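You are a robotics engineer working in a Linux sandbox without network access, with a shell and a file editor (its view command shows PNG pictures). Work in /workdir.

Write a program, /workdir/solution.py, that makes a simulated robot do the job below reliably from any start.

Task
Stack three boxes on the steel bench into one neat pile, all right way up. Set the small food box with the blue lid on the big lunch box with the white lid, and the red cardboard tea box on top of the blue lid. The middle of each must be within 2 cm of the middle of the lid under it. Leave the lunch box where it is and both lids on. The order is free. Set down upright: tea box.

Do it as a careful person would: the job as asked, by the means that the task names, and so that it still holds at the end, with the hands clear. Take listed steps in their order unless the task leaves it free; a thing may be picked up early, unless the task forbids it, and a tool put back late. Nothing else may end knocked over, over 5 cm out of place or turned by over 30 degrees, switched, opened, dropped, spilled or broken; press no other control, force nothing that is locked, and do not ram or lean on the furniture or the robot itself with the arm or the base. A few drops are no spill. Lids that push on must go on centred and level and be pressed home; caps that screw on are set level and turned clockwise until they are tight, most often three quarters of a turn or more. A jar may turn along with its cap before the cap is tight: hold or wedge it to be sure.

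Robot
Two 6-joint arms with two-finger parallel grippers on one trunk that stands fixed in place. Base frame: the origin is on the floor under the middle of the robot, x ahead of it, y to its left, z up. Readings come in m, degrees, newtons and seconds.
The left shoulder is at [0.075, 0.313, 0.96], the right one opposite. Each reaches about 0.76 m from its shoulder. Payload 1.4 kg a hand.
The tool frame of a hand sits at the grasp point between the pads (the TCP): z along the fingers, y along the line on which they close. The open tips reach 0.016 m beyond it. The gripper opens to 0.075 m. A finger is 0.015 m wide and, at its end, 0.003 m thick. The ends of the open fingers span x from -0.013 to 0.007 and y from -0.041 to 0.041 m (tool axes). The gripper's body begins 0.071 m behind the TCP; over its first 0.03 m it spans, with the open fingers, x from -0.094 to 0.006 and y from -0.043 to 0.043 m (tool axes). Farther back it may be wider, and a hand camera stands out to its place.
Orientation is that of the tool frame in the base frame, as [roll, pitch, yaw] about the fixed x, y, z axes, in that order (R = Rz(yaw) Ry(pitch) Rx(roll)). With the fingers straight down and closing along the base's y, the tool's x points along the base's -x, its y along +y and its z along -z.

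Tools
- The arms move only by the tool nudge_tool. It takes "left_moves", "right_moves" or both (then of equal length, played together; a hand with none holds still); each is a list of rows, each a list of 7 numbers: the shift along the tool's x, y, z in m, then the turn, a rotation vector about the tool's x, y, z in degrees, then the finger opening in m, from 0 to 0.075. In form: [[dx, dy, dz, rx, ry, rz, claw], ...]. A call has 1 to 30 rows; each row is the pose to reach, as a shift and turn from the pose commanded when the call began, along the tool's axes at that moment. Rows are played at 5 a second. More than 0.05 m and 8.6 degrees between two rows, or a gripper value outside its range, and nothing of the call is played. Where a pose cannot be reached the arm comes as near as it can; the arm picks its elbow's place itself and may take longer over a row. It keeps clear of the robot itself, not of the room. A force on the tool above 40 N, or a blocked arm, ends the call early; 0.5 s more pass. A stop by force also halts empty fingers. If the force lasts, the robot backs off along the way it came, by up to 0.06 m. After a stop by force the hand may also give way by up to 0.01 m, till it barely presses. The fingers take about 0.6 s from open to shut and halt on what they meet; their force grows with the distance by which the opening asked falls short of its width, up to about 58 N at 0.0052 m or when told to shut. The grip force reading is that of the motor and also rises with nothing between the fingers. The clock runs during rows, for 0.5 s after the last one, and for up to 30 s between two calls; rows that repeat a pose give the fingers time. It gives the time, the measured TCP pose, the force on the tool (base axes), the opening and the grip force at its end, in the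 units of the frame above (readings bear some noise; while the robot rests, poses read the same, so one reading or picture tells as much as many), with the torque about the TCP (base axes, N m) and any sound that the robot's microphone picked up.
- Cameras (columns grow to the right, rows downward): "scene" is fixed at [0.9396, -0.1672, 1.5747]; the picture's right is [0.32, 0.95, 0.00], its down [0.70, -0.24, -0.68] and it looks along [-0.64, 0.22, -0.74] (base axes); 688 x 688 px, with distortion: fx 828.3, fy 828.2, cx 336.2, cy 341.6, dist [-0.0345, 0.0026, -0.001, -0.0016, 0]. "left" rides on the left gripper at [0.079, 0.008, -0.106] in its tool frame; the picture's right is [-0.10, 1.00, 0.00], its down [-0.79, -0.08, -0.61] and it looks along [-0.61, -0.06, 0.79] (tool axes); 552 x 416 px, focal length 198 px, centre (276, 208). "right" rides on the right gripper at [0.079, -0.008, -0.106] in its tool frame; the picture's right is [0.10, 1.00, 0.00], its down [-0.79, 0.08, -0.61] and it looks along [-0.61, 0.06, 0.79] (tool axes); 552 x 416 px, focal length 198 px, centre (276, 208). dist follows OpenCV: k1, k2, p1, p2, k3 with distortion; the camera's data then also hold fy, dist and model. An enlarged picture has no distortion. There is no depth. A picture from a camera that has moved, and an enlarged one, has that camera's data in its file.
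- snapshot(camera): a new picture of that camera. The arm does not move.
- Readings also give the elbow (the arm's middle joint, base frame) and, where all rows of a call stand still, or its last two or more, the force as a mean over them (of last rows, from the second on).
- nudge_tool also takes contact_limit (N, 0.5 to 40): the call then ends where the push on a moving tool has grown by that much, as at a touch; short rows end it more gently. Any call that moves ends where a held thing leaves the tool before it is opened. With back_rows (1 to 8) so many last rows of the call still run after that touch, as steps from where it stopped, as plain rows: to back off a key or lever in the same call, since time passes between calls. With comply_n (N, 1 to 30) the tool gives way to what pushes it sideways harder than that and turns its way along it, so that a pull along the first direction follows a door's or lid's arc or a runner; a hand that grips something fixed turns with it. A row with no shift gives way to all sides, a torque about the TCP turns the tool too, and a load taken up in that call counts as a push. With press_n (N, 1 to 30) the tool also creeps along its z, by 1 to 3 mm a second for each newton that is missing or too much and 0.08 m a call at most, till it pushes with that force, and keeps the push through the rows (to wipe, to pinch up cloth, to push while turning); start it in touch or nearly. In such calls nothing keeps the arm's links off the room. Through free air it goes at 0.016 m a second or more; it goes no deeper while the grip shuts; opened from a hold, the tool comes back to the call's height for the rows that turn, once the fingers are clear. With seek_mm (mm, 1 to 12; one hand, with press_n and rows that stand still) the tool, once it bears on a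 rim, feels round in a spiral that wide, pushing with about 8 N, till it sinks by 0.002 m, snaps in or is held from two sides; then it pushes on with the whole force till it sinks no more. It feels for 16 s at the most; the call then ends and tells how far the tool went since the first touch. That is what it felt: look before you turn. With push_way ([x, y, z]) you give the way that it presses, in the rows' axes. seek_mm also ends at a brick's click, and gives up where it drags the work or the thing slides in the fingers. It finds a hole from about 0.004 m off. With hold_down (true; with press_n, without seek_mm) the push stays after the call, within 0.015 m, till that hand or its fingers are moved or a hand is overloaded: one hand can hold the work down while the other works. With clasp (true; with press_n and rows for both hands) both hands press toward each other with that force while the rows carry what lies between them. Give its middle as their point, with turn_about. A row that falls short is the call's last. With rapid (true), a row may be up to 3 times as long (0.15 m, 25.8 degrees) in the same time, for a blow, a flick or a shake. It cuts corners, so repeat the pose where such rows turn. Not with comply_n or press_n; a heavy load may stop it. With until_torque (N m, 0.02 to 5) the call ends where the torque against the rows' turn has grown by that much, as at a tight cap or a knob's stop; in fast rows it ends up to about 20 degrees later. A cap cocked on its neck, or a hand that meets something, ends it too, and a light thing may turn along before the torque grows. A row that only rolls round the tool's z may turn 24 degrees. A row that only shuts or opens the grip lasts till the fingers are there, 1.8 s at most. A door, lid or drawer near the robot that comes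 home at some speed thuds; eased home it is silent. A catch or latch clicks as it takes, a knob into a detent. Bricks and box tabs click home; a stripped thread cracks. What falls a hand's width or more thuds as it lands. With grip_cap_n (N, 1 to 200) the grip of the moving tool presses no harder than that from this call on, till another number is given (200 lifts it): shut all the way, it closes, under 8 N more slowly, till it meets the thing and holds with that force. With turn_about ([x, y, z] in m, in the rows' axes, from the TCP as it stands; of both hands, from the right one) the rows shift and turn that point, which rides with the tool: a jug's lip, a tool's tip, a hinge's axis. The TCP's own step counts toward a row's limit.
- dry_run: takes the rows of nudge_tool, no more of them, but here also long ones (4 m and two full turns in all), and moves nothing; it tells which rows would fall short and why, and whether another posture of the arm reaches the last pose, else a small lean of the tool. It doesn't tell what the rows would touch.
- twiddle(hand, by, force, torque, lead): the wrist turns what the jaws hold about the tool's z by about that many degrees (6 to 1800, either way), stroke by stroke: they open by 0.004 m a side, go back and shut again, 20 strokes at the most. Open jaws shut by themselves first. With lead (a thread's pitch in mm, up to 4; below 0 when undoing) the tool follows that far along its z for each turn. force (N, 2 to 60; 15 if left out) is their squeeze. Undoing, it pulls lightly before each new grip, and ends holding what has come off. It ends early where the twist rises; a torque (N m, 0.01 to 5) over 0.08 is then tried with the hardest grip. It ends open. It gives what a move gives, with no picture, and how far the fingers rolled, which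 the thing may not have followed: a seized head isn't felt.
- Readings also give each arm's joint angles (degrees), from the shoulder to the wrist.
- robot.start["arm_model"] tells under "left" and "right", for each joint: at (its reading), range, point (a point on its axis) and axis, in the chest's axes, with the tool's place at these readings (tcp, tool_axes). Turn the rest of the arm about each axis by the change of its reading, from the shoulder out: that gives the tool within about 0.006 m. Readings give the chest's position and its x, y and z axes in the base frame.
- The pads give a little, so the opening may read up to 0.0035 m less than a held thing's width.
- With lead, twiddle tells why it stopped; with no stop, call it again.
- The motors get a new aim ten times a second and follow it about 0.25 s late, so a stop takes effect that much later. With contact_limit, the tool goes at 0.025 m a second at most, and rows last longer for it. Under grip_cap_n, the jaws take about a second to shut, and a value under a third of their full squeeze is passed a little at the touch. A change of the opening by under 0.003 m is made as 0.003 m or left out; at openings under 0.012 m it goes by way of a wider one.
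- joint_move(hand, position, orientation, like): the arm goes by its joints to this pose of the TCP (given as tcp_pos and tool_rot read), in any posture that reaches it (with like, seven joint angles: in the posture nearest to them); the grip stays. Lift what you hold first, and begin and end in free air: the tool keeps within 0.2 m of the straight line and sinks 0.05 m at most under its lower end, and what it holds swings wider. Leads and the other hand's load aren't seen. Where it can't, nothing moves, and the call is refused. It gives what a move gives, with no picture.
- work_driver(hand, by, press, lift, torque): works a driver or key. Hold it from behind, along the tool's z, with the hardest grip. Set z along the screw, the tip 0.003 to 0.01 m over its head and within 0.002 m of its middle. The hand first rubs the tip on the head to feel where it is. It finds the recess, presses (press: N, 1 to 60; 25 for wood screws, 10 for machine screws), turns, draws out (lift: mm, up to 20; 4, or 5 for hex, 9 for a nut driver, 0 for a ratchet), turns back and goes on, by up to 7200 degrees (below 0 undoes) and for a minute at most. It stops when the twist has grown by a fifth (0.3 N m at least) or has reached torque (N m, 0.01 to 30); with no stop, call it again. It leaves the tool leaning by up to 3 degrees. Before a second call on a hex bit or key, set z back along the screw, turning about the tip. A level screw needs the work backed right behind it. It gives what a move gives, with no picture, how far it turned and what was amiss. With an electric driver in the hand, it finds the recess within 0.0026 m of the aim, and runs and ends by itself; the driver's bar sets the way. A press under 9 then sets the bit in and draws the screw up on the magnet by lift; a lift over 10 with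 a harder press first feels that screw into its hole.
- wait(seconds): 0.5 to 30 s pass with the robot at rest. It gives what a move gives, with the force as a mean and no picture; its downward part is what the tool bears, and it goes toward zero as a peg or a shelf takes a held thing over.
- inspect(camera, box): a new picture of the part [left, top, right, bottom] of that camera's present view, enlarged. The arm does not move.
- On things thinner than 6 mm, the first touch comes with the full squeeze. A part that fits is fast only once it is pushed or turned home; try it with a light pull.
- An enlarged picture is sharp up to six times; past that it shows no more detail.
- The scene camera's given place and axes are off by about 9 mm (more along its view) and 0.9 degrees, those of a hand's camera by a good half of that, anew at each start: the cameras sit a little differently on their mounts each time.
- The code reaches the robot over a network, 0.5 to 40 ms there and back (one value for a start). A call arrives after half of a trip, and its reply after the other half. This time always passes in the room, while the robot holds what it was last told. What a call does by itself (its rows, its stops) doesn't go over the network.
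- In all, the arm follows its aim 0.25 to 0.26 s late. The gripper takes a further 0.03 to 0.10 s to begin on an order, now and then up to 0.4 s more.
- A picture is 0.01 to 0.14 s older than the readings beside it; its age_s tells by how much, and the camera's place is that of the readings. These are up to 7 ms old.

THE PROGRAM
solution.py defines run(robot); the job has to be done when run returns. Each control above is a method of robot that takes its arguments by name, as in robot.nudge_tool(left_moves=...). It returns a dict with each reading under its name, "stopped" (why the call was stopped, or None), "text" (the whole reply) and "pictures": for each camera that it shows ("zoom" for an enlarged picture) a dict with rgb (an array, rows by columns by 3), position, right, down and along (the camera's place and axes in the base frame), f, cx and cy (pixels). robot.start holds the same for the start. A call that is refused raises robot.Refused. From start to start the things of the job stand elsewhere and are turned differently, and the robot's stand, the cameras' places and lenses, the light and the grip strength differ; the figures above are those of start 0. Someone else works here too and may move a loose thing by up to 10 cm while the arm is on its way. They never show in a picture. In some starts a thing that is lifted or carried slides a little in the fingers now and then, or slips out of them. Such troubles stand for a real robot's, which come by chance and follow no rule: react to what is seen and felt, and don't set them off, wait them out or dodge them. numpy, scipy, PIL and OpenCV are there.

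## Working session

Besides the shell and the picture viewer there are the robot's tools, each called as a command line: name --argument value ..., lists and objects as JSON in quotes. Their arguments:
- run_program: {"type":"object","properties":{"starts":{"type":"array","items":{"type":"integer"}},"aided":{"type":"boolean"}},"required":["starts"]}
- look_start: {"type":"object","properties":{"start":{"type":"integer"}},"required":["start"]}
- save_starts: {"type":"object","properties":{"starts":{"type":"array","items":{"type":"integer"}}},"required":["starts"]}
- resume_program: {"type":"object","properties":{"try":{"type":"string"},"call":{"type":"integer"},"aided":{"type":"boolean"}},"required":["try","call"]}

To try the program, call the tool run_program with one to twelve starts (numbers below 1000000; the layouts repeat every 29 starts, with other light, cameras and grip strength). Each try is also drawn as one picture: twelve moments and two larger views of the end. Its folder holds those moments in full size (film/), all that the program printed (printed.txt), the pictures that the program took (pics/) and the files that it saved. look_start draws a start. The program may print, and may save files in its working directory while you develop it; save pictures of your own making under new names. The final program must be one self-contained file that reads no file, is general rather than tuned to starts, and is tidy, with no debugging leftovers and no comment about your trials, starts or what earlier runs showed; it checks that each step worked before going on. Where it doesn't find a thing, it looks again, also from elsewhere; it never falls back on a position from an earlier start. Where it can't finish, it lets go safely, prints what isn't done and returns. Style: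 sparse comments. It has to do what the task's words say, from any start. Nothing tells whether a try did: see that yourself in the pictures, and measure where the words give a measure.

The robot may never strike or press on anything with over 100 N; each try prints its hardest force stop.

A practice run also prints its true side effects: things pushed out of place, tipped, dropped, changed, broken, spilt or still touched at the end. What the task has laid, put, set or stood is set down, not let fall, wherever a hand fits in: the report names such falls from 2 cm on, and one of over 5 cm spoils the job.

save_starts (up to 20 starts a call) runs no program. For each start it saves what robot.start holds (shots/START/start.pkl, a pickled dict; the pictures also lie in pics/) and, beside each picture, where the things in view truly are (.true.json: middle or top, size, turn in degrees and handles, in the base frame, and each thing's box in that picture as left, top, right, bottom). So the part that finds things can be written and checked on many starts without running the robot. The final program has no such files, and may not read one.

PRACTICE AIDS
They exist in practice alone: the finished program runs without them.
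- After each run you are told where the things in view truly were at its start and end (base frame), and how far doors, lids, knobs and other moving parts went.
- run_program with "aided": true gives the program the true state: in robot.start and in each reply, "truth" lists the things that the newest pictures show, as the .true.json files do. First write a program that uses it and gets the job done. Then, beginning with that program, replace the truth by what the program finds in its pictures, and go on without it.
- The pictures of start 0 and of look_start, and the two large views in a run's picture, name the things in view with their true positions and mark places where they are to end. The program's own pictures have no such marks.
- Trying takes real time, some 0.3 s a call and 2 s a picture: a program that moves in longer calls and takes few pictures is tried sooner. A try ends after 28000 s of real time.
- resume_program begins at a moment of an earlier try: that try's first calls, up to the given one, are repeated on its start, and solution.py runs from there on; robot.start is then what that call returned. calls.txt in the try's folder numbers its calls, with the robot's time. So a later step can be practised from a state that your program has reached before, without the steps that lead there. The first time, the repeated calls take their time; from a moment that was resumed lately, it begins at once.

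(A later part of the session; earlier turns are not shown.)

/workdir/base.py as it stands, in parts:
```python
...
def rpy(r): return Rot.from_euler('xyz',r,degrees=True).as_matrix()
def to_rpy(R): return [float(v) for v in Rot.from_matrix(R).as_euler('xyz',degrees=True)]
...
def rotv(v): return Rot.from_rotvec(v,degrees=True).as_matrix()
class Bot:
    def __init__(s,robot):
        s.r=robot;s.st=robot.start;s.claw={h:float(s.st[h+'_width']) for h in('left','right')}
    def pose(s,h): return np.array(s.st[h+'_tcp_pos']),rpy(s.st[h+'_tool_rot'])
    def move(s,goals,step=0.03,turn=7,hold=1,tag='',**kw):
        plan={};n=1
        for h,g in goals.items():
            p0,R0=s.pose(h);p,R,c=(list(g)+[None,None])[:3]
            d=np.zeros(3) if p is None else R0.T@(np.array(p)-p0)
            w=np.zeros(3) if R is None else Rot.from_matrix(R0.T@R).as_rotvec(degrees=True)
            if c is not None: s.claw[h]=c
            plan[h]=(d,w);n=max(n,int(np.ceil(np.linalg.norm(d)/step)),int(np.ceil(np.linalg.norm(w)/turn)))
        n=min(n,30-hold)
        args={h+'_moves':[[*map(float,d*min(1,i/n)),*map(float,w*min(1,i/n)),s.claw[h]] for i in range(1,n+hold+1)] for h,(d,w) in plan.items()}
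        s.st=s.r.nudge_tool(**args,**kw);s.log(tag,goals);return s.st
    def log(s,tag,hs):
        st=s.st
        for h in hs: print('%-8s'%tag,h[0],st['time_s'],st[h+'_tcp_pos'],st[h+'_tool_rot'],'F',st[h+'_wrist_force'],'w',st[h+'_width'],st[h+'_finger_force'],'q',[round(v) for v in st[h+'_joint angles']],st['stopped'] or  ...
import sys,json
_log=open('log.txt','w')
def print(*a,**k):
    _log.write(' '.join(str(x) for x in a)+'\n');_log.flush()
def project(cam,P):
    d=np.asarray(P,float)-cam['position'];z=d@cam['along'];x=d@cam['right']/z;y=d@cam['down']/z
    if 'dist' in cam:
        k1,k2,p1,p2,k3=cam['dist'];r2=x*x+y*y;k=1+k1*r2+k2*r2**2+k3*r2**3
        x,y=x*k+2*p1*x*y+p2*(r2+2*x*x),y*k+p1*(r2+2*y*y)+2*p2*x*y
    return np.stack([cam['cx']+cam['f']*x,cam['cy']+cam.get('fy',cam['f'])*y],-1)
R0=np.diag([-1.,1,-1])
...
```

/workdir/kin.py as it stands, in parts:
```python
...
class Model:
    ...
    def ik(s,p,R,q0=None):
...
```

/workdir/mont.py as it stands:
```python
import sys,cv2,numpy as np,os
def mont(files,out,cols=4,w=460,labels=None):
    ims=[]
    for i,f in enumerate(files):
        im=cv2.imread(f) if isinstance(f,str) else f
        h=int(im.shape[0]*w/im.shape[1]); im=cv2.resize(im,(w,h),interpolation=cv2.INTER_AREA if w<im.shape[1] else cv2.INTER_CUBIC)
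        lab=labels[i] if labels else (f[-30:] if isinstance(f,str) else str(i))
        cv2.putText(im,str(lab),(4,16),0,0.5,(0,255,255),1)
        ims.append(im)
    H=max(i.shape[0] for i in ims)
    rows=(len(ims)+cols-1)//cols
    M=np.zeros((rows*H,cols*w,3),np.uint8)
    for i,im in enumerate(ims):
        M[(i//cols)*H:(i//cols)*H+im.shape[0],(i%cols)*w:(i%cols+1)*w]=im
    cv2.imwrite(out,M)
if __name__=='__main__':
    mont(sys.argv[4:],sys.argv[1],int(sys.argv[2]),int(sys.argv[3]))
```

```bash
cd /workdir && cat > t2.py <<'E'
import json,cv2,numpy as np,glob
from mont import mont
exec(open('base.py').read().split('import sys,json')[0]); exec('def project'+open('base.py').read().split('def project')[1])
d='runs/008_start24/'
P=[json.loads(l[5:]) for l in open(d+'log.txt') if l.startswith('POSE')]
ims=[]
for k,(n,(p,R)) in enumerate(zip((5,9,14,18),P)):
    cam={a:np.array(b) for a,b in json.load(open(d+'pics/%03d_zoom.json'%n)).items()}
    im=cv2.imread(d+'pics/%03d_zoom.png'%n);p=np.array(p);R=np.array(R)
    # rectify onto the tool plane, 3 px per mm
    a,z=np.meshgrid(np.arange(-120,120,1/3)/1000,np.arange(-220,40,1/3)/1000)
    pts=np.stack([a,0*a,z] if k<2 else [0*a,a,z],-1)@R.T+p
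    u=project(cam,pts).astype(np.float32)
    o=cv2.remap(im,u[...,0],u[...,1],cv2.INTER_LINEAR);o=(255*(o/255.)**0.6).astype(np.uint8)
    for v in range(-120,121,20):
        cv2.line(o,((v+120)*3,0),((v+120)*3,780),(0,255,255) if v==0 else (0,120,120),1);cv2.putText(o,str(v),((v+120)*3+2,770),0,0.45,(0,255,255))
    for v in range(-220,41,20):
        cv2.line(o,(0,(v+220)*3),(720,(v+220)*3),(0,255,255) if v==0 else (0,120,120),1);cv2.putText(o,str(v),(2,(v+220)*3-2),0,0.45,(0,255,255))
    ims.append(o)
mont(ims,'v/a.png',2,660)
E
python3 t2.py
```

```text
(no output)
```

View /workdir/v/a.png

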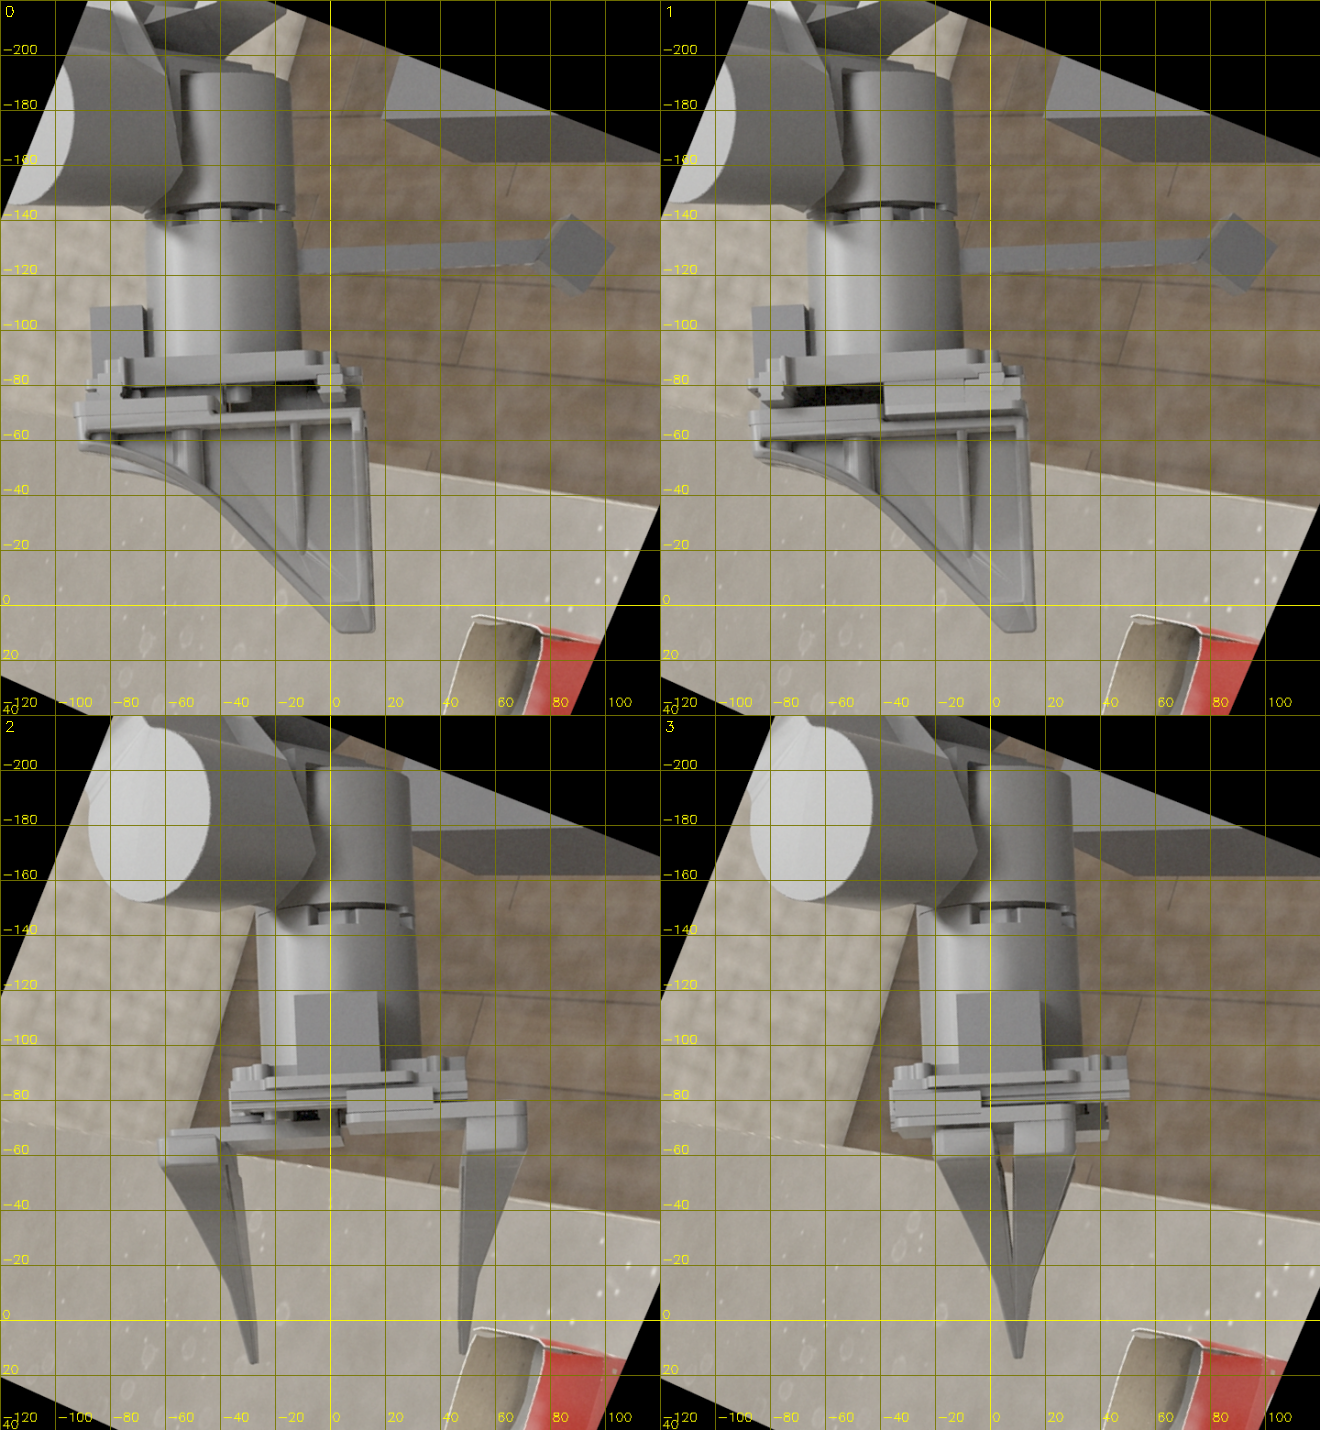

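```bash
cd /workdir && cat > t3.py <<'E'
import pickle,numpy as np,itertools,builtins
from kin import *
print=builtins.print
st=pickle.load(open('shots/0/start.pkl','rb'))
Rm=Model(st,'right')
def seg(a,b,n=8): return np.linspace(a,b,n)
def hand(w):
    P=[]
    for s in(-1,1):
        prof=[((0.007,-0.006),0.003,0.016),((0.007,-0.03),0.006,-0.012),((0.007,-0.052),0.016,-0.037),((0.007,-0.094),0.023,-0.055),((0.007,-0.094),0.023,-0.07)]
        for (a,b) in zip(prof,prof[1:]):
            for k in(0,1):
                for t in(0,1): P.append(seg([a[0][k],s*(w/2+t*a[1]),a[2]],[b[0][k],s*(w/2+t*b[1]),b[2]]))
        P.append(seg([0.007,s*(w/2+.023),-0.055],[-0.094,s*(w/2+.023),-0.055]))
        for z in(-0.07,-0.088):P.append(seg([0.007,s*0.043,z],[-0.094,s*0.043,z]))
    P.append(seg([0.007,-0.043,-0.07],[0.007,0.043,-0.07]))
    P.append(seg([0,0,-0.113],[0.08,0,-0.113]))
    P.append(np.array(list(itertools.product((0.072,0.102),(-0.02,0.005),(-0.105,-0.135)))))
    return np.vstack(P)
def sdf(P,c,h,r):
    q=np.abs(P[:,:2]-c)-(np.array(h)-r);d=np.linalg.norm(np.maximum(q,0),axis=1)+np.minimum(q.max(1),0)-r
    z=P[:,2]-0.87
    return np.hypot(np.maximum(d,0),np.maximum(z,0))+np.minimum(np.maximum(d,z),0)
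H=hand(0)
for fx,fy,extra in [(0.48,0.22,0),(0.48,0.27,0),(0.53,0.27,0),(0.48,0.22,0.025),(0.48,0.27,0.025),(0.53,0.27,0.025)]:
    res=[]
    for az in range(20,71,10):
      for dip in range(25,61,5):
        for g in range(0,91,10):
            R=rotv([0,0,az])@rotv([0,-(90-dip),0])@R0@rotv([0,0,g])
            W=(H-[0,0,0.016])@R.T
            up=W[(W[:,2]>0.008)&(W[:,2]<0.035)]
            hook=np.degrees(np.arctan((-(up[:,1]-W[np.abs(W[:,2])<0.008][:,1].max())/up[:,2]).min()))
            W=W+[fx,0,0.833];near=W[(W[:,2]>0.842)&(W[:,2]<0.868)]
            ty=fy+extra-0.087-near[:,1].max();W[:,1]+=ty
            cl=sdf(W,[fx+0.01,fy-0.23],[0.0675,0.1],0.028).min()
            if hook<8 or cl<0.005: continue
            p=np.array([fx,ty,0.833])-0.016*R[:,2]
            q,e=Rm.ik(p+[0,0,0.02],R)
            if e<1e-3 and q[2]>28: res.append((round(hook),round(cl*1000),az,dip,g,[int(v) for v in q]))
    print(fx,fy,extra)
    for lo in (8,15,22,30):
        c=[r for r in res if r[0]>=lo]
        if c: print('   hook>=',lo,max(c,key=lambda r:r[1]))
E
python3 t3.py
```

```text
0.48 0.22 0
   hook>= 8 (9, 9, 40, 60, 40, [43, 60, 42, 46, 91, 43])
0.48 0.27 0
   hook>= 8 (10, 6, 30, 50, 40, [49, 59, 49, 32, 102, 54])
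0.53 0.27 0
0.48 0.22 0.025
   hook>= 8 (11, 20, 40, 60, 60, [44, 62, 39, 47, 92, 63])
   hook>= 15 (17, 12, 50, 55, 50, [43, 60, 46, 38, 86, 44])
   hook>= 22 (23, 8, 70, 55, 80, [39, 67, 34, 46, 73, 54])
0.48 0.27 0.025
   hook>= 8 (10, 14, 30, 50, 40, [50, 68, 31, 41, 103, 56])
   hook>= 15 (15, 10, 40, 55, 70, [47, 68, 31, 44, 94, 76])
   hook>= 22 (24, 6, 20, 30, 40, [55, 52, 75, -3, 119, 59])
0.53 0.27 0.025
   hook>= 8 (14, 7, 30, 40, 30, [48, 70, 34, 27, 104, 42])
   hook>= 15 (24, 6, 20, 30, 40, [50, 59, 62, 2, 116, 56])
   hook>= 22 (24, 6, 20, 30, 40, [50, 59, 62, 2, 116, 56])
```

```bash
cd /workdir && python3 - <<'E'
s=open('t3.py').read().split('for fx,fy,extra')[0]
s+='''
for az,dip,g in [(40,35,20),(40,40,20),(40,40,40),(40,45,30),(45,40,30),(35,40,30),(35,35,30),(45,35,20),(30,35,30),(45,30,10),(50,35,0)]:
    out=[]
    for fx,fy in [(0.43,0.17),(0.48,0.22),(0.48,0.27),(0.53,0.27)]:
            R=rotv([0,0,az])@rotv([0,-(90-dip),0])@R0@rotv([0,0,g])
            W=(H-[0,0,0.016])@R.T
            up=W[(W[:,2]>0.010)&(W[:,2]<0.035)]
            hook=np.degrees(np.arctan((-(up[:,1]-W[np.abs(W[:,2])<0.008][:,1].max())/up[:,2]).min()))
            W=W+[fx,0,0.852];near=W[(W[:,2]>0.842)&(W[:,2]<0.868)]
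            ty=fy-0.087-near[:,1].max();W[:,1]+=ty-0.008
            d=sdf(W,[fx+0.01,fy-0.23],[0.0675,0.1],0.028);cl=d.min()
            p=np.array([fx,ty,0.852])-0.016*R[:,2]
            q,e=Rm.ik(p+[0,0,0.09],R)
            out.append('%d%s'%(q[2],'X' if e>1e-3 else ''))
    print(az,dip,g,'hook %.0f clear %.0f'%(hook,cl*1000),H[d.argmin()],'elbow',out)
'''
open('t3b.py','w').write(s)
E
python3 t3b.py
```

```text
40 35 20 hook 8 clear -1 [ 0.007  -0.0117 -0.0263] elbow ['104', '82', '67', '48']
40 40 20 hook 6 clear 1 [ 0.007  -0.0117 -0.0263] elbow ['97', '73', '56', '26']
40 40 40 hook 23 clear 1 [ 0.007  -0.0131 -0.0299] elbow ['100', '77', '61', '37']
40 45 30 hook 11 clear 4 [ 0.007  -0.0117 -0.0263] elbow ['91', '64', '42', '15X']
45 40 30 hook 9 clear 0 [ 0.007  -0.0117 -0.0263] elbow ['98', '74', '57', '29']
35 40 30 hook 16 clear 2 [ 0.007  -0.0131 -0.0299] elbow ['98', '75', '57', '32']
35 35 30 hook 19 clear -1 [ 0.007  -0.0146 -0.0334] elbow ['105', '83', '68', '51']
45 35 20 hook 8 clear -2 [ 0.007  -0.0117 -0.0263] elbow ['104', '82', '67', '48']
30 35 30 hook 17 clear 0 [ 0.007  -0.0146 -0.0334] elbow ['105', '83', '67', '50']
45 30 10 hook 7 clear -5 [ 0.007  -0.0117 -0.0263] elbow ['110', '89', '75', '60']
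50 35 0 hook 4 clear -2 [ 0.007  -0.0103 -0.0227] elbow ['103', '81', '66', '46']
```

```bash
cd /workdir && python3 - <<'E'
s=open('base.py').read()
a=s.index('class Bot');b=s.index('import sys,json')
new='''class Bot:
    def __init__(s,robot):
        s.r=robot;s.st=robot.start;s.claw={h:float(s.st[h+'_width']) for h in('left','right')}
        s.cmd={h:s.pose(h) for h in s.claw};s.rec=open('rec.jsonl','w')
    def pose(s,h): return np.array(s.st[h+'_tcp_pos']),rpy(s.st[h+'_tool_rot'])
    def jm(s,h,p,R):
        s.st=s.r.joint_move(hand=h,position=[float(v) for v in p],orientation=to_rpy(R));s.cmd[h]=(np.array(p),R);s.log('jm',[h])
    def move(s,goals,step=0.03,turn=7,hold=1,tag='',**kw):
        plan={};n=1
        for h,g in goals.items():
            p0,R0=s.cmd[h];p,R,c=(list(g)+[None,None])[:3]
            p=p0 if p is None else np.array(p);R=R0 if R is None else R
            d=R0.T@(p-p0);w=Rot.from_matrix(R0.T@R).as_rotvec(degrees=True);s.cmd[h]=(p,R)
            if c is not None: s.claw[h]=c
            plan[h]=(d,w);n=max(n,int(np.ceil(np.linalg.norm(d)/step)),int(np.ceil(np.linalg.norm(w)/turn)))
        n=min(n,30-hold)
        args={h+'_moves':[[*map(float,d*min(1,i/n)),*map(float,w*min(1,i/n)),s.claw[h]] for i in range(1,n+hold+1)] for h,(d,w) in plan.items()}
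        s.st=s.r.nudge_tool(**args,**kw);s.log(tag,goals);return s.st
    def log(s,tag,hs):
        st=s.st
        for h in hs:
            p,R=s.pose(h);cp,cR=s.cmd[h]
            print('%-6s'%tag,h[0],st['time_s'],st[h+'_tcp_pos'],'lag',np.round((cp-p)*1000,1),np.round(Rot.from_matrix(cR@R.T).as_rotvec(degrees=True),1),'F',st[h+'_wrist_force'],'w',st[h+'_width'],st[h+'_finger_force'],st['stopped'] or '')
            s.rec.write(json.dumps(dict(tag=tag,h=h,cp=cp.tolist(),cR=cR.tolist(),p=p.tolist(),R=R.tolist(),q=st[h+'_joint angles'],F=st[h+'_wrist_force'],T=st[h+'_ft_torque']))+'\\n');s.rec.flush()
'''
open('base.py','w').write(s[:a]+new+s[b:])
E
cat > exp.py <<'E'
def run(robot):
    b=Bot(robot)
    b.move({'right':(b.pose('right')[0]*[1,1,0]+[0,0,1.0],)},tag='up')
    def ori(az,dip,g): return rotv([0,0,az])@rotv([0,-(90-dip),0])@R0@rotv([0,0,g])
    Rs={'left':ori(-45,42,-35),'right':ori(38,42,35)}
    sg={'left':1,'right':-1}
    def look():
        tr={t['name']:t for t in robot.snapshot(camera='scene')['truth']}
        c=np.array(tr['food box']['centre']);L=np.array(tr['lunch box']['centre']);c[2]=L[2]=0.854
        print('   T',[(n,tr[n]['centre'],tr[n]['yaw'],tr[n]['tilt']) for n in('food box','lunch box','tea box') if n in tr])
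        return c,L
    def goal(c,out,up):
        return {h:(c+[-0.003,s*(0.089+out),up]-Rs[h]@[0,0,0.016],Rs[h],0.0) for h,s in sg.items()}
    c,L=look()
    g=goal(c,0.02,0.13)
    for h in sg: b.jm(h,*g[h][:2])
    b.move(goal(c,0.02,0.08),tag='pre',hold=3)
    robot.snapshot(camera='left');robot.snapshot(camera='right')
    c,L=look()
    b.move(goal(c,0.008,0.035),tag='pre')
    robot.snapshot(camera='left');robot.snapshot(camera='right')
    b.move(goal(c,0.006,0.0),tag='down',step=0.01)
    robot.snapshot(camera='left');robot.snapshot(camera='right')
    look()
    for o in (-0.004,-0.010,-0.016):
        b.move(goal(c,o,0.0),tag='in',step=0.005)
    look()
    robot.snapshot(camera='left');robot.snapshot(camera='right')
    o=-0.016
    b.move(goal(c,o,0.03),tag='lift',step=0.01);look()
    b.move(goal(c,o,0.095),tag='lift',step=0.015);look()
    b.move(goal((c+L)/2,o,0.095),tag='carry',step=0.02);look()
    b.move(goal(L,o,0.095),tag='carry',step=0.02);look()
    robot.snapshot(camera='left');robot.snapshot(camera='right')
    for up in (0.08,0.07,0.062):
        b.move(goal(L,o,up),tag='lower',step=0.005)
    look()
    b.move(goal(L,0.02,0.068),tag='free',step=0.008)
    b.move(goal(L,0.03,0.15),tag='up');look()
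E
cat base.py exp.py > solution.py
```

```text
(no output)
```

run_program --starts '[0,5]' --aided true

```text
start 0: the program ran to its end; ended at 26 s after 38 calls; force stops 0; side effects: none; picture: runs/009_start0/film.png
truly, at the start (base frame, m): food box middle [0.48, 0.22, 0.83], turned -90.0 degrees; lid middle [0.49, -0.01, 0.861], turned -90.0 degrees; tea box middle [0.509, -0.169, 0.839], turned 0.0 degrees; lid middle [0.48, 0.22, 0.859], turned -90.0 degrees; lunch box middle [0.49, -0.01, 0.831], turned -90.0 degrees; mug middle [0.65, -0.125, 0.847], turned -70.0 degrees
truly, at the end (base frame, m): food box middle [0.48, 0.208, 0.83], turned -90.0 degrees; lid middle [0.49, -0.01, 0.861], turned -90.0 degrees; tea box middle [0.509, -0.169, 0.839], turned 0.0 degrees; lid middle [0.48, 0.208, 0.859], turned -90.0 degrees; lunch box middle [0.49, -0.01, 0.831], turned -90.0 degrees; mug middle [0.65, -0.125, 0.847], turned -70.0 degrees; tumbler middle [0.65, -0.25, 0.846], turned -90.0 degrees; teaspoon middle [0.69, 0.13, 0.807], turned -10.0 degrees; mug middle [0.71, -0.01, 0.847], turned -120.0 degrees; handleless tea cup middle [0.635, -0.335, 0.839], turned -90.0 degrees; sponge middle [0.67, 0.315, 0.816]; toaster cancel button middle [0.75, -0.18, 0.838], slid to -0.0 (shut 0.0, open 0.002); dish brush middle [0.74, 0.23, 0.82], turned 0.0 degrees; kettle switch middle [0.813, 0.042, 0.838], turned to 0.0 degrees (shut 0.0, open 14.0); handleless tea cup middle [0.805, -0.055, 0.839], turned -90.0 degrees; teapot lid middle [0.67, -0.458, 0.903], turned 80.0 degrees
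truly, parts that move: soap dispenser pump slides from 0 (shut) to 13 (open) mm: -0 at the start, -0 to -0 on the way, -0 at the end; top bench unit drawer slides from 0 (shut) to 605 (open) mm: 0 at the start, 0 to 0 on the way, 0 at the end; kettle switch turns from 0 (shut) to 14 (open) degrees: 0 at the start, 0 to 0 on the way, 0 at the end; toaster lever slides from 0 (shut) to 76 (open) mm: -0 at the start, -0 to -0 on the way, -0 at the end; toaster browning dial turns from 0 (shut) to 250 (open) degrees: 100 at the start, 100 to 100 on the way, 100 at the end; toaster cancel button slides from 0 (shut) to 2 (open) mm: -0 at the start, -0 to -0 on the way, -0 at the end

start 5: the program ran to its end; ended at 27 s after 38 calls; force stops 0; side effects: none; picture: runs/009_start5/film.png
truly, at the start (base frame, m): food box middle [0.43, 0.22, 0.83], turned -90.0 degrees; lid middle [0.44, -0.01, 0.861], turned -90.0 degrees; tea box middle [0.382, -0.176, 0.839], turned 0.0 degrees; lid middle [0.43, 0.22, 0.859], turned -90.0 degrees; handleless tea cup middle [0.585, -0.335, 0.839], turned -90.0 degrees; tumbler middle [0.6, -0.25, 0.846], turned -90.0 degrees; teapot lid middle [0.62, -0.458, 0.903], turned 80.0 degrees; mug middle [0.6, -0.125, 0.847], turned -70.0 degrees; teapot middle [0.62, -0.46, 0.847], turned 80.0 degrees; lunch box middle [0.44, -0.01, 0.831], turned -90.0 degrees; top bench unit drawer middle [0.597, -0.022, 0.688], slid to 0.0 (shut 0.0, open 0.605); mug middle [0.66, -0.01, 0.847], turned -120.0 degrees; measuring jug middle [0.8, -0.385, 0.862], turned 10.0 degrees; toaster lever middle [0.806, -0.21, 0.926], slid to -0.0 (shut 0.0, open 0.076); handleless tea cup middle [0.755, -0.055, 0.839], turned -90.0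 degrees; toaster middle [0.837, -0.21, 0.895], turned -90.0 degrees
truly, at the end (base frame, m): food box middle [0.427, 0.221, 0.83], turned -90.0 degrees; lid middle [0.44, -0.01, 0.861], turned -90.0 degrees; tea box middle [0.382, -0.176, 0.839], turned 0.0 degrees; lid middle [0.427, 0.221, 0.859], turned -90.0 degrees; lunch box middle [0.44, -0.01, 0.831], turned -90.0 degrees; mug middle [0.6, -0.125, 0.847], turned -70.0 degrees; tumbler middle [0.6, -0.25, 0.846], turned -90.0 degrees; handleless tea cup middle [0.585, -0.335, 0.839], turned -90.0 degrees; teaspoon middle [0.64, 0.13, 0.807], turned -10.0 degrees; mug middle [0.66, -0.01, 0.847], turned -120.0 degrees; toaster cancel button middle [0.7, -0.18, 0.838], slid to -0.0 (shut 0.0, open 0.002); sponge middle [0.62, 0.315, 0.816]; dish brush middle [0.69, 0.23, 0.82], turned 0.0 degrees; handleless tea cup middle [0.755, -0.055, 0.839], turned -90.0 degrees; kettle switch middle [0.763, 0.043, 0.838], turned to 0.0 degrees (shut 0.0, open 14.0); teapot lid middle [0.62, -0.458, 0.903], turned 80.0 degrees
truly, parts that move: top bench unit drawer slides from 0 (shut) to 605 (open) mm: 0 at the start, 0 to 0 on the way, 0 at the end; toaster lever slides from 0 (shut) to 76 (open) mm: -0 at the start, -0 to -0 on the way, -0 at the end; soap dispenser pump slides from 0 (shut) to 13 (open) mm: -0 at the start, -0 to -0 on the way, -0 at the end; kettle lid turns from 0 (shut) to 82 (open) degrees: -0 at the start, -0 to -0 on the way, -0 at the end; second bench unit drawer slides from 0 (shut) to 605 (open) mm: 0 at the start, 0 to 0 on the way, 0 at the end; kettle switch turns from 0 (shut) to 14 (open) degrees: 0 at the start, 0 to 0 on the way, 0 at the end; toaster browning dial turns from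 0 (shut) to 250 (open) degrees: 100 at the start, 100 to 100 on the way, 100 at the end; toaster cancel button slides from 0 (shut) to 2 (open) mm: -0 at the start, -0 to -0 on the way, -0 at the end
```

```bash
cd /workdir; for d in $(ls -d runs/* | tail -2); do echo $d; sed 's/\[ */[/g; s/  */ /g; s/, /,/g' $d/log.txt | sed "s/,('tea box.*//" ; done
```

```text
runs/009_start0
up r 1.2 [0.2541,-0.1018,0.999] lag [-1.3 -1.1 1. ] [0.4 -0.4 0.1] F [2.5,1.8,1.2] w 0.075 0.1 
 T [('food box',[0.48,0.22,0.83],-90.0,0),('lunch box',[0.49,-0.01,0.831],-90.0,0)
jm l 2.2 [0.469,0.3393,0.9981] lag [-0.4 -1.9 -3.4] [-0.6 0.5 0. ] F [0.0,0.0,3.4] w 0.075 0.1 
jm r 3.2 [0.4662,0.1011,0.9974] lag [1.4 2.6 -2.7] [-0.2 -0.4 0.1] F [1.5,0.9,0.1] w 0.075 0.0 
pre l 4.8 [0.4684,0.3379,0.95] lag [0.2 -0.5 -5.3] [-0.3 0.4 -0. ] F [0.5,0.0,1.6] w 0.0 44.9 
pre r 4.8 [0.4681,0.1035,0.9519] lag [-0.5 0.2 -7.2] [-0.4 0.4 0.1] F [0.1,-0.1,1.8] w 0.0 40.9 
 T [('food box',[0.48,0.22,0.83],-90.0,0),('lunch box',[0.49,-0.01,0.831],-90.0,0)
pre l 6.0 [0.4689,0.3262,0.9055] lag [-0.3 -0.8 -5.8] [-0. 0.6 0.1] F [-0.5,-0.1,2.5] w 0.0 44.4 
pre r 6.0 [0.4677,0.1153,0.9079] lag [-0.1 0.4 -8.2] [-0.3 0.3 -0.1] F [-0.4,-1.0,0.9] w 0.0 41.8 
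down l 7.6 [0.4694,0.3243,0.8706] lag [-0.8 -0.9 -5.9] [0.1 0.6 0.3] F [-1.2,-0.1,1.6] w 0.0 44.5 
down r 7.6 [0.4683,0.1168,0.8717] lag [-0.7 0.9 -7. ] [-0.2 0.3 -0.2] F [-1.0,-1.3,2.4] w 0.0 41.8 
 T [('food box',[0.48,0.22,0.83],-90.0,0),('lunch box',[0.49,-0.01,0.831],-90.0,0)
in l 9.0 [0.4694,0.3155,0.8663] lag [-0.8 -2.1 -1.6] [-0. 0.2 0. ] F [1.1,1.0,1.2] w 0.0 43.9 
in r 9.0 [0.469,0.1242,0.8689] lag [-1.4 3.5 -4.2] [-0.2 0.4 -0.1] F [-2.7,-5.1,-0.4] w 0.0 41.2 
in l 10.2 [0.4693,0.309,0.8644] lag [-0.7 -1.6 0.3] [0.1 -0.1 0.1] F [2.7,1.0,0.3] w 0.0 44.4 
in r 10.2 [0.4685,0.1322,0.8692] lag [-0.9 1.5 -4.5] [-0.3 0.5 -0.2] F [-3.5,-5.5,-0.6] w 0.0 40.9 
in l 11.3 [0.469,0.3036,0.8627] lag [-0.4 -2.2 2. ] [0.1 -0.4 -0. ] F [3.4,1.8,-0.4] w 0.0 44.3 
in r 11.3 [0.4686,0.1383,0.8695] lag [-1. 1.4 -4.8] [-0.4 0.5 -0.2] F [-4.8,-4.4,-0.6] w 0.0 41.5 
 T [('food box',[0.481,0.21,0.83],-90.0,0),('lunch box',[0.49,-0.01,0.831],-90.0,0)
lift l 12.9 [0.4666,0.301,0.8875] lag [2. 0.4 7.2] [0.3 -0.7 0.1] F [-0.8,0.7,-3.2] w 0.0 44.9 
lift r 12.9 [0.4673,0.1372,0.8822] lag [0.3 2.5 12.5] [0.8 -0.7 -0.2] F [1.0,0.6,-2.7] w 0.0 41.1 
 T [('food box',[0.48,0.208,0.83],-90.0,0),('lunch box',[0.49,-0.01,0.831],-90.0,0)
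lift l 14.7 [0.4679,0.301,0.9528] lag [0.7 0.4 6.9] [0.3 -0.7 0.1] F [0.0,-0.2,-2.3] w 0.0 44.6 
lift r 14.7 [0.4678,0.138,0.9475] lag [-0.2 1.7 12.2] [0.8 -0.7 -0.2] F [1.1,-0.1,-2.0] w 0.0 41.6 
 T [('food box',[0.48,0.208,0.83],-90.0,0),('lunch box',[0.49,-0.01,0.831],-90.0,0)
carry l 16.7 [0.4731,0.1865,0.9579] lag [0.5 -0.1 1.8] [0.1 -0.6 0.4] F [2.4,0.8,0.7] w 0.0 44.5 
carry r 16.7 [0.4718,0.0248,0.9551] lag [0.8 -0.1 4.6] [0.6 -0.7 0.4] F [6.8,5.0,1.1] w 0.0 41.2 
 T [('food box',[0.48,0.208,0.83],-90.0,0),('lunch box',[0.49,-0.01,0.831],-90.0,0)
carry l 18.6 [0.475,0.073,0.9587] lag [3.6 -1.6 1. ] [-0.1 -0.5 0.3] F [-3.2,1.5,-0.3] w 0.0 44.4 
carry r 18.6 [0.4793,-0.0895,0.957] lag [-1.7 -0.8 2.7] [0.3 -0.4 0.4] F [6.2,2.1,0.2] w 0.0 40.8 
 T [('food box',[0.48,0.208,0.83],-90.0,0),('lunch box',[0.49,-0.01,0.831],-90.0,0)
lower l 20.3 [0.4791,0.0712,0.951] lag [-0.5 0.2 -6.3] [0.3 0.4 0.2] F [-0.1,1.3,2.5] w 0.0 44.6 
lower r 20.3 [0.4779,-0.0902,0.948] lag [-0.3 -0.1 -3.3] [0.1 0.1 0.5] F [0.7,1.0,1.7] w 0.0 40.8 
lower l 21.6 [0.4793,0.0712,0.9418] lag [-0.7 0.2 -7.1] [0.3 0.4 0.2] F [1.0,0.7,1.3] w 0.0 44.9 
lower r 21.6 [0.478,-0.0896,0.9396] lag [-0.4 -0.7 -4.9] [0. 0.3 0.4] F [-1.6,-0.9,2.5] w 0.0 41.5 
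lower l 22.7 [0.4789,0.0714,0.9318] lag [-0.3 0. -5.1] [0.2 0.2 0.3] F [-1.1,0.7,1.2] w 0.0 44.4 
lower r 22.7 [0.4782,-0.0901,0.932] lag [-0.6 -0.2 -5.3] [-0. 0.4 0.4] F [0.3,0.9,2.6] w 0.0 41.2 
 T [('food box',[0.48,0.208,0.83],-90.0,0),('lunch box',[0.49,-0.01,0.831],-90.0,0)
free l 24.5 [0.4824,0.1063,0.9305] lag [-3.8 1.1 2.2] [-0.1 0.1 -0.3] F [4.2,-1.2,0.2] w 0.0 44.2 
free r 24.5 [0.4808,-0.1254,0.9303] lag [-3.2 -0.9 2.4] [0.1 0.1 0.5] F [4.7,1.3,-1.2] w 0.0 40.9 
up l 25.8 [0.4785,0.1171,1.0066] lag [0.1 0.3 8.1] [-0.3 -0.9 -0.2] F [-0.2,-0.4,-2.5] w 0.0 44.7 
up r 25.8 [0.4787,-0.1362,1.0074] lag [-1.1 -0.1 7.3] [0.3 -0.7 0.4] F [-0.7,1.3,-1.7] w 0.0 40.7 
 T [('food box',[0.48,0.208,0.83],-90.0,0),('lunch box',[0.49,-0.01,0.831],-90.0,0)
runs/009_start5
up r 1.6 [0.3966,-0.3012,0.9968] lag [0.8 -0.1 3.2] [0. -0.4 0. ] F [-2.4,0.8,-1.6] w 0.075 0.1 
 T [('food box',[0.43,0.22,0.83],-90.0,0),('lunch box',[0.44,-0.01,0.831],-90.0,0)
jm l 2.6 [0.4205,0.3399,0.9971] lag [-1.9 -2.5 -2.4] [-0.7 0.5 -0.1] F [2.2,2.6,2.8] w 0.075 0.2 
jm r 3.9 [0.4166,0.1061,0.9932] lag [1. -2.4 1.5] [0. -0.3 -0.3] F [-0.9,-0.9,-0.4] w 0.075 0.1 
pre l 5.4 [0.4187,0.3386,0.9491] lag [-0.1 -1.2 -4.4] [-0.6 0.3 -0.2] F [0.3,0.8,2.8] w 0.0 37.4 
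pre r 5.4 [0.4168,0.1057,0.9522] lag [0.8 -2. -7.5] [-0.4 0.3 -0.2] F [-0.1,0.6,1.9] w 0.0 41.3 
 T [('food box',[0.43,0.22,0.83],-90.0,0),('lunch box',[0.44,-0.01,0.831],-90.0,0)
pre l 6.7 [0.4197,0.3257,0.9052] lag [-1.1 -0.3 -5.5] [-0. 0.7 0. ] F [0.1,2.1,2.3] w 0.0 37.2 
pre r 6.7 [0.4201,0.115,0.9054] lag [-2.5 0.7 -5.7] [-0.4 0.4 -0.1] F [1.9,0.1,1.8] w 0.0 41.1 
down l 8.3 [0.4198,0.3234,0.8693] lag [-1.2 0. -4.6] [0.2 0.5 0.1] F [-0.3,1.5,1.8] w 0.0 37.2 
down r 8.3 [0.419,0.118,0.8721] lag [-1.4 -0.3 -7.4] [-0.4 0.5 -0.3] F [-0.9,-0.6,1.7] w 0.0 41.6 
 T [('food box',[0.43,0.22,0.83],-90.0,0),('lunch box',[0.44,-0.01,0.831],-90.0,0)
in l 9.8 [0.4189,0.3133,0.8651] lag [-0.3 0.1 -0.4] [0.4 -0.3 0.1] F [2.9,1.4,0.7] w 0.0 37.5 
in r 9.8 [0.4178,0.126,0.8689] lag [-0.2 1.7 -4.2] [-0.3 0.4 -0.3] F [-2.5,-4.9,0.5] w 0.0 41.4 
in l 10.9 [0.4196,0.3105,0.8626] lag [-1. -3.1 2.1] [-0.2 -0.3 -0.3] F [2.7,3.0,-0.4] w 0.0 37.4 
in r 10.9 [0.4186,0.1298,0.8673] lag [-1. 3.9 -2.6] [0. 0.2 -0.1] F [-2.1,-4.7,-0.3] w 0.0 41.5 
in l 12.1 [0.4217,0.3097,0.8622] lag [-3.1 -8.3 2.5] [-1.1 -0. -0.8] F [1.3,4.0,-0.6] w 0.0 37.7 
in r 12.1 [0.4204,0.1302,0.8646] lag [-2.8 9.5 0.1] [1. 0.2 0.5] F [-2.3,-6.1,0.6] w 0.0 41.1 
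 T [('food box',[0.432,0.218,0.83],-90.0,0),('lunch box',[0.44,-0.01,0.831],-90.0,0)
lift l 13.7 [0.4172,0.3034,0.8879] lag [1.4 -2. 6.8] [-0.7 -0.6 -0.2] F [-0.1,1.2,-1.7] w 0.0 36.9 
lift r 13.7 [0.4182,0.1328,0.8823] lag [-0.6 6.9 12.4] [1.8 -0.4 0.3] F [0.4,-0.1,-1.8] w 0.0 41.2 
 T [('food box',[0.427,0.221,0.83],-90.0,0),('lunch box',[0.44,-0.01,0.831],-90.0,0)
lift l 15.5 [0.417,0.3025,0.9541] lag [1.6 -1.1 5.6] [-0.4 -0.7 -0.2] F [0.4,0.1,-1.7] w 0.0 37.1 
lift r 15.5 [0.4198,0.1359,0.9484] lag [-2.2 3.8 11.3] [1.2 -0.3 0.2] F [0.9,0.0,-2.4] w 0.0 40.8 
 T [('food box',[0.427,0.221,0.83],-90.0,0),('lunch box',[0.44,-0.01,0.831],-90.0,0)
carry l 17.5 [0.4236,0.1861,0.9578] lag [-0. 0.3 1.9] [0.1 -0.4 0.3] F [2.8,0.1,1.3] w 0.0 37.1 
carry r 17.5 [0.4231,0.0248,0.9553] lag [-0.5 -0.1 4.4] [0.5 -0.6 0.2] F [3.2,4.2,0.2] w 0.0 41.5 
 T [('food box',[0.427,0.221,0.83],-90.0,0),('lunch box',[0.44,-0.01,0.831],-90.0,0)
carry l 19.5 [0.4248,0.0732,0.9596] lag [3.8 -1.8 0.1] [-0.1 -0.5 0.3] F [-2.6,1.8,0.0] w 0.0 36.9 
carry r 19.5 [0.4293,-0.0896,0.9583] lag [-1.7 -0.7 1.4] [0.1 -0.1 0.2] F [3.9,2.3,0.6] w 0.0 41.4 
 T [('food box',[0.427,0.221,0.83],-90.0,0),('lunch box',[0.44,-0.01,0.831],-90.0,0)
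lower l 21.2 [0.4298,0.0708,0.9497] lag [-1.2 0.6 -5. ] [0.2 0.4 0.2] F [-0.4,0.1,1.1] w 0.0 36.7 
lower r 21.2 [0.428,-0.0902,0.9495] lag [-0.4 -0.1 -4.8] [-0.1 0.3 0.2] F [0.2,0.4,2.4] w 0.0 41.0 
lower l 22.5 [0.4301,0.0708,0.9404] lag [-1.5 0.6 -5.7] [0.2 0.4 0.2] F [0.7,0.7,2.4] w 0.0 36.7 
lower r 22.5 [0.4283,-0.09,0.939] lag [-0.7 -0.3 -4.3] [-0.1 0.3 0.2] F [0.5,-0.8,1.5] w 0.0 40.9 
lower l 23.7 [0.4291,0.0715,0.9309] lag [-0.5 -0.1 -4.2] [0.2 0.4 0.2] F [1.2,0.0,1.5] w 0.0 36.8 
lower r 23.7 [0.428,-0.0901,0.9315] lag [-0.4 -0.2 -4.8] [-0.1 0.3 0.2] F [-0.4,0.6,2.8] w 0.0 41.7 
 T [('food box',[0.427,0.221,0.83],-90.0,0),('lunch box',[0.44,-0.01,0.831],-90.0,0)
free l 25.5 [0.432,0.106,0.9315] lag [-3.4 1.4 1.2] [-0.1 0.2 -0.4] F [3.2,-1.4,0.2] w 0.0 37.5 
free r 25.5 [0.4314,-0.125,0.9329] lag [-3.8 -1.3 -0.2] [-0.1 0.2 0.2] F [3.2,1.8,-0.9] w 0.0 41.5 
up l 26.8 [0.4278,0.1168,1.0085] lag [0.8 0.6 6.2] [-0.4 -0.8 -0.3] F [0.2,0.1,-3.3] w 0.0 36.9 
up r 26.8 [0.4265,-0.1348,1.0081] lag [1.1 -1.5 6.6] [0.2 -0.7 0.1] F [-0.6,0.6,-2.1] w 0.0 41.2 
 T [('food box',[0.427,0.221,0.83],-90.0,0),('lunch box',[0.44,-0.01,0.831],-90.0,0)
```

```bash
cd /workdir; python3 - <<'E'
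import cv2,glob
from mont import mont
ims=[]
for d in('runs/009_start0/pics/','runs/009_start5/pics/'):
    L=sorted(glob.glob(d+'*left.png'));R=sorted(glob.glob(d+'*right.png'))
    if d.endswith('0/pics/'): ims+=[cv2.imread(R[1]),cv2.imread(L[1])]+[cv2.imread(f)[90:270,156:396] for f in(R[4],L[4])]
    else: ims+=[cv2.imread(f)[90:270,156:396] for f in(R[3],L[3],R[4],L[4])]
mont(ims,'v/a.png',4,420)
E
```

```text
(no output)
```

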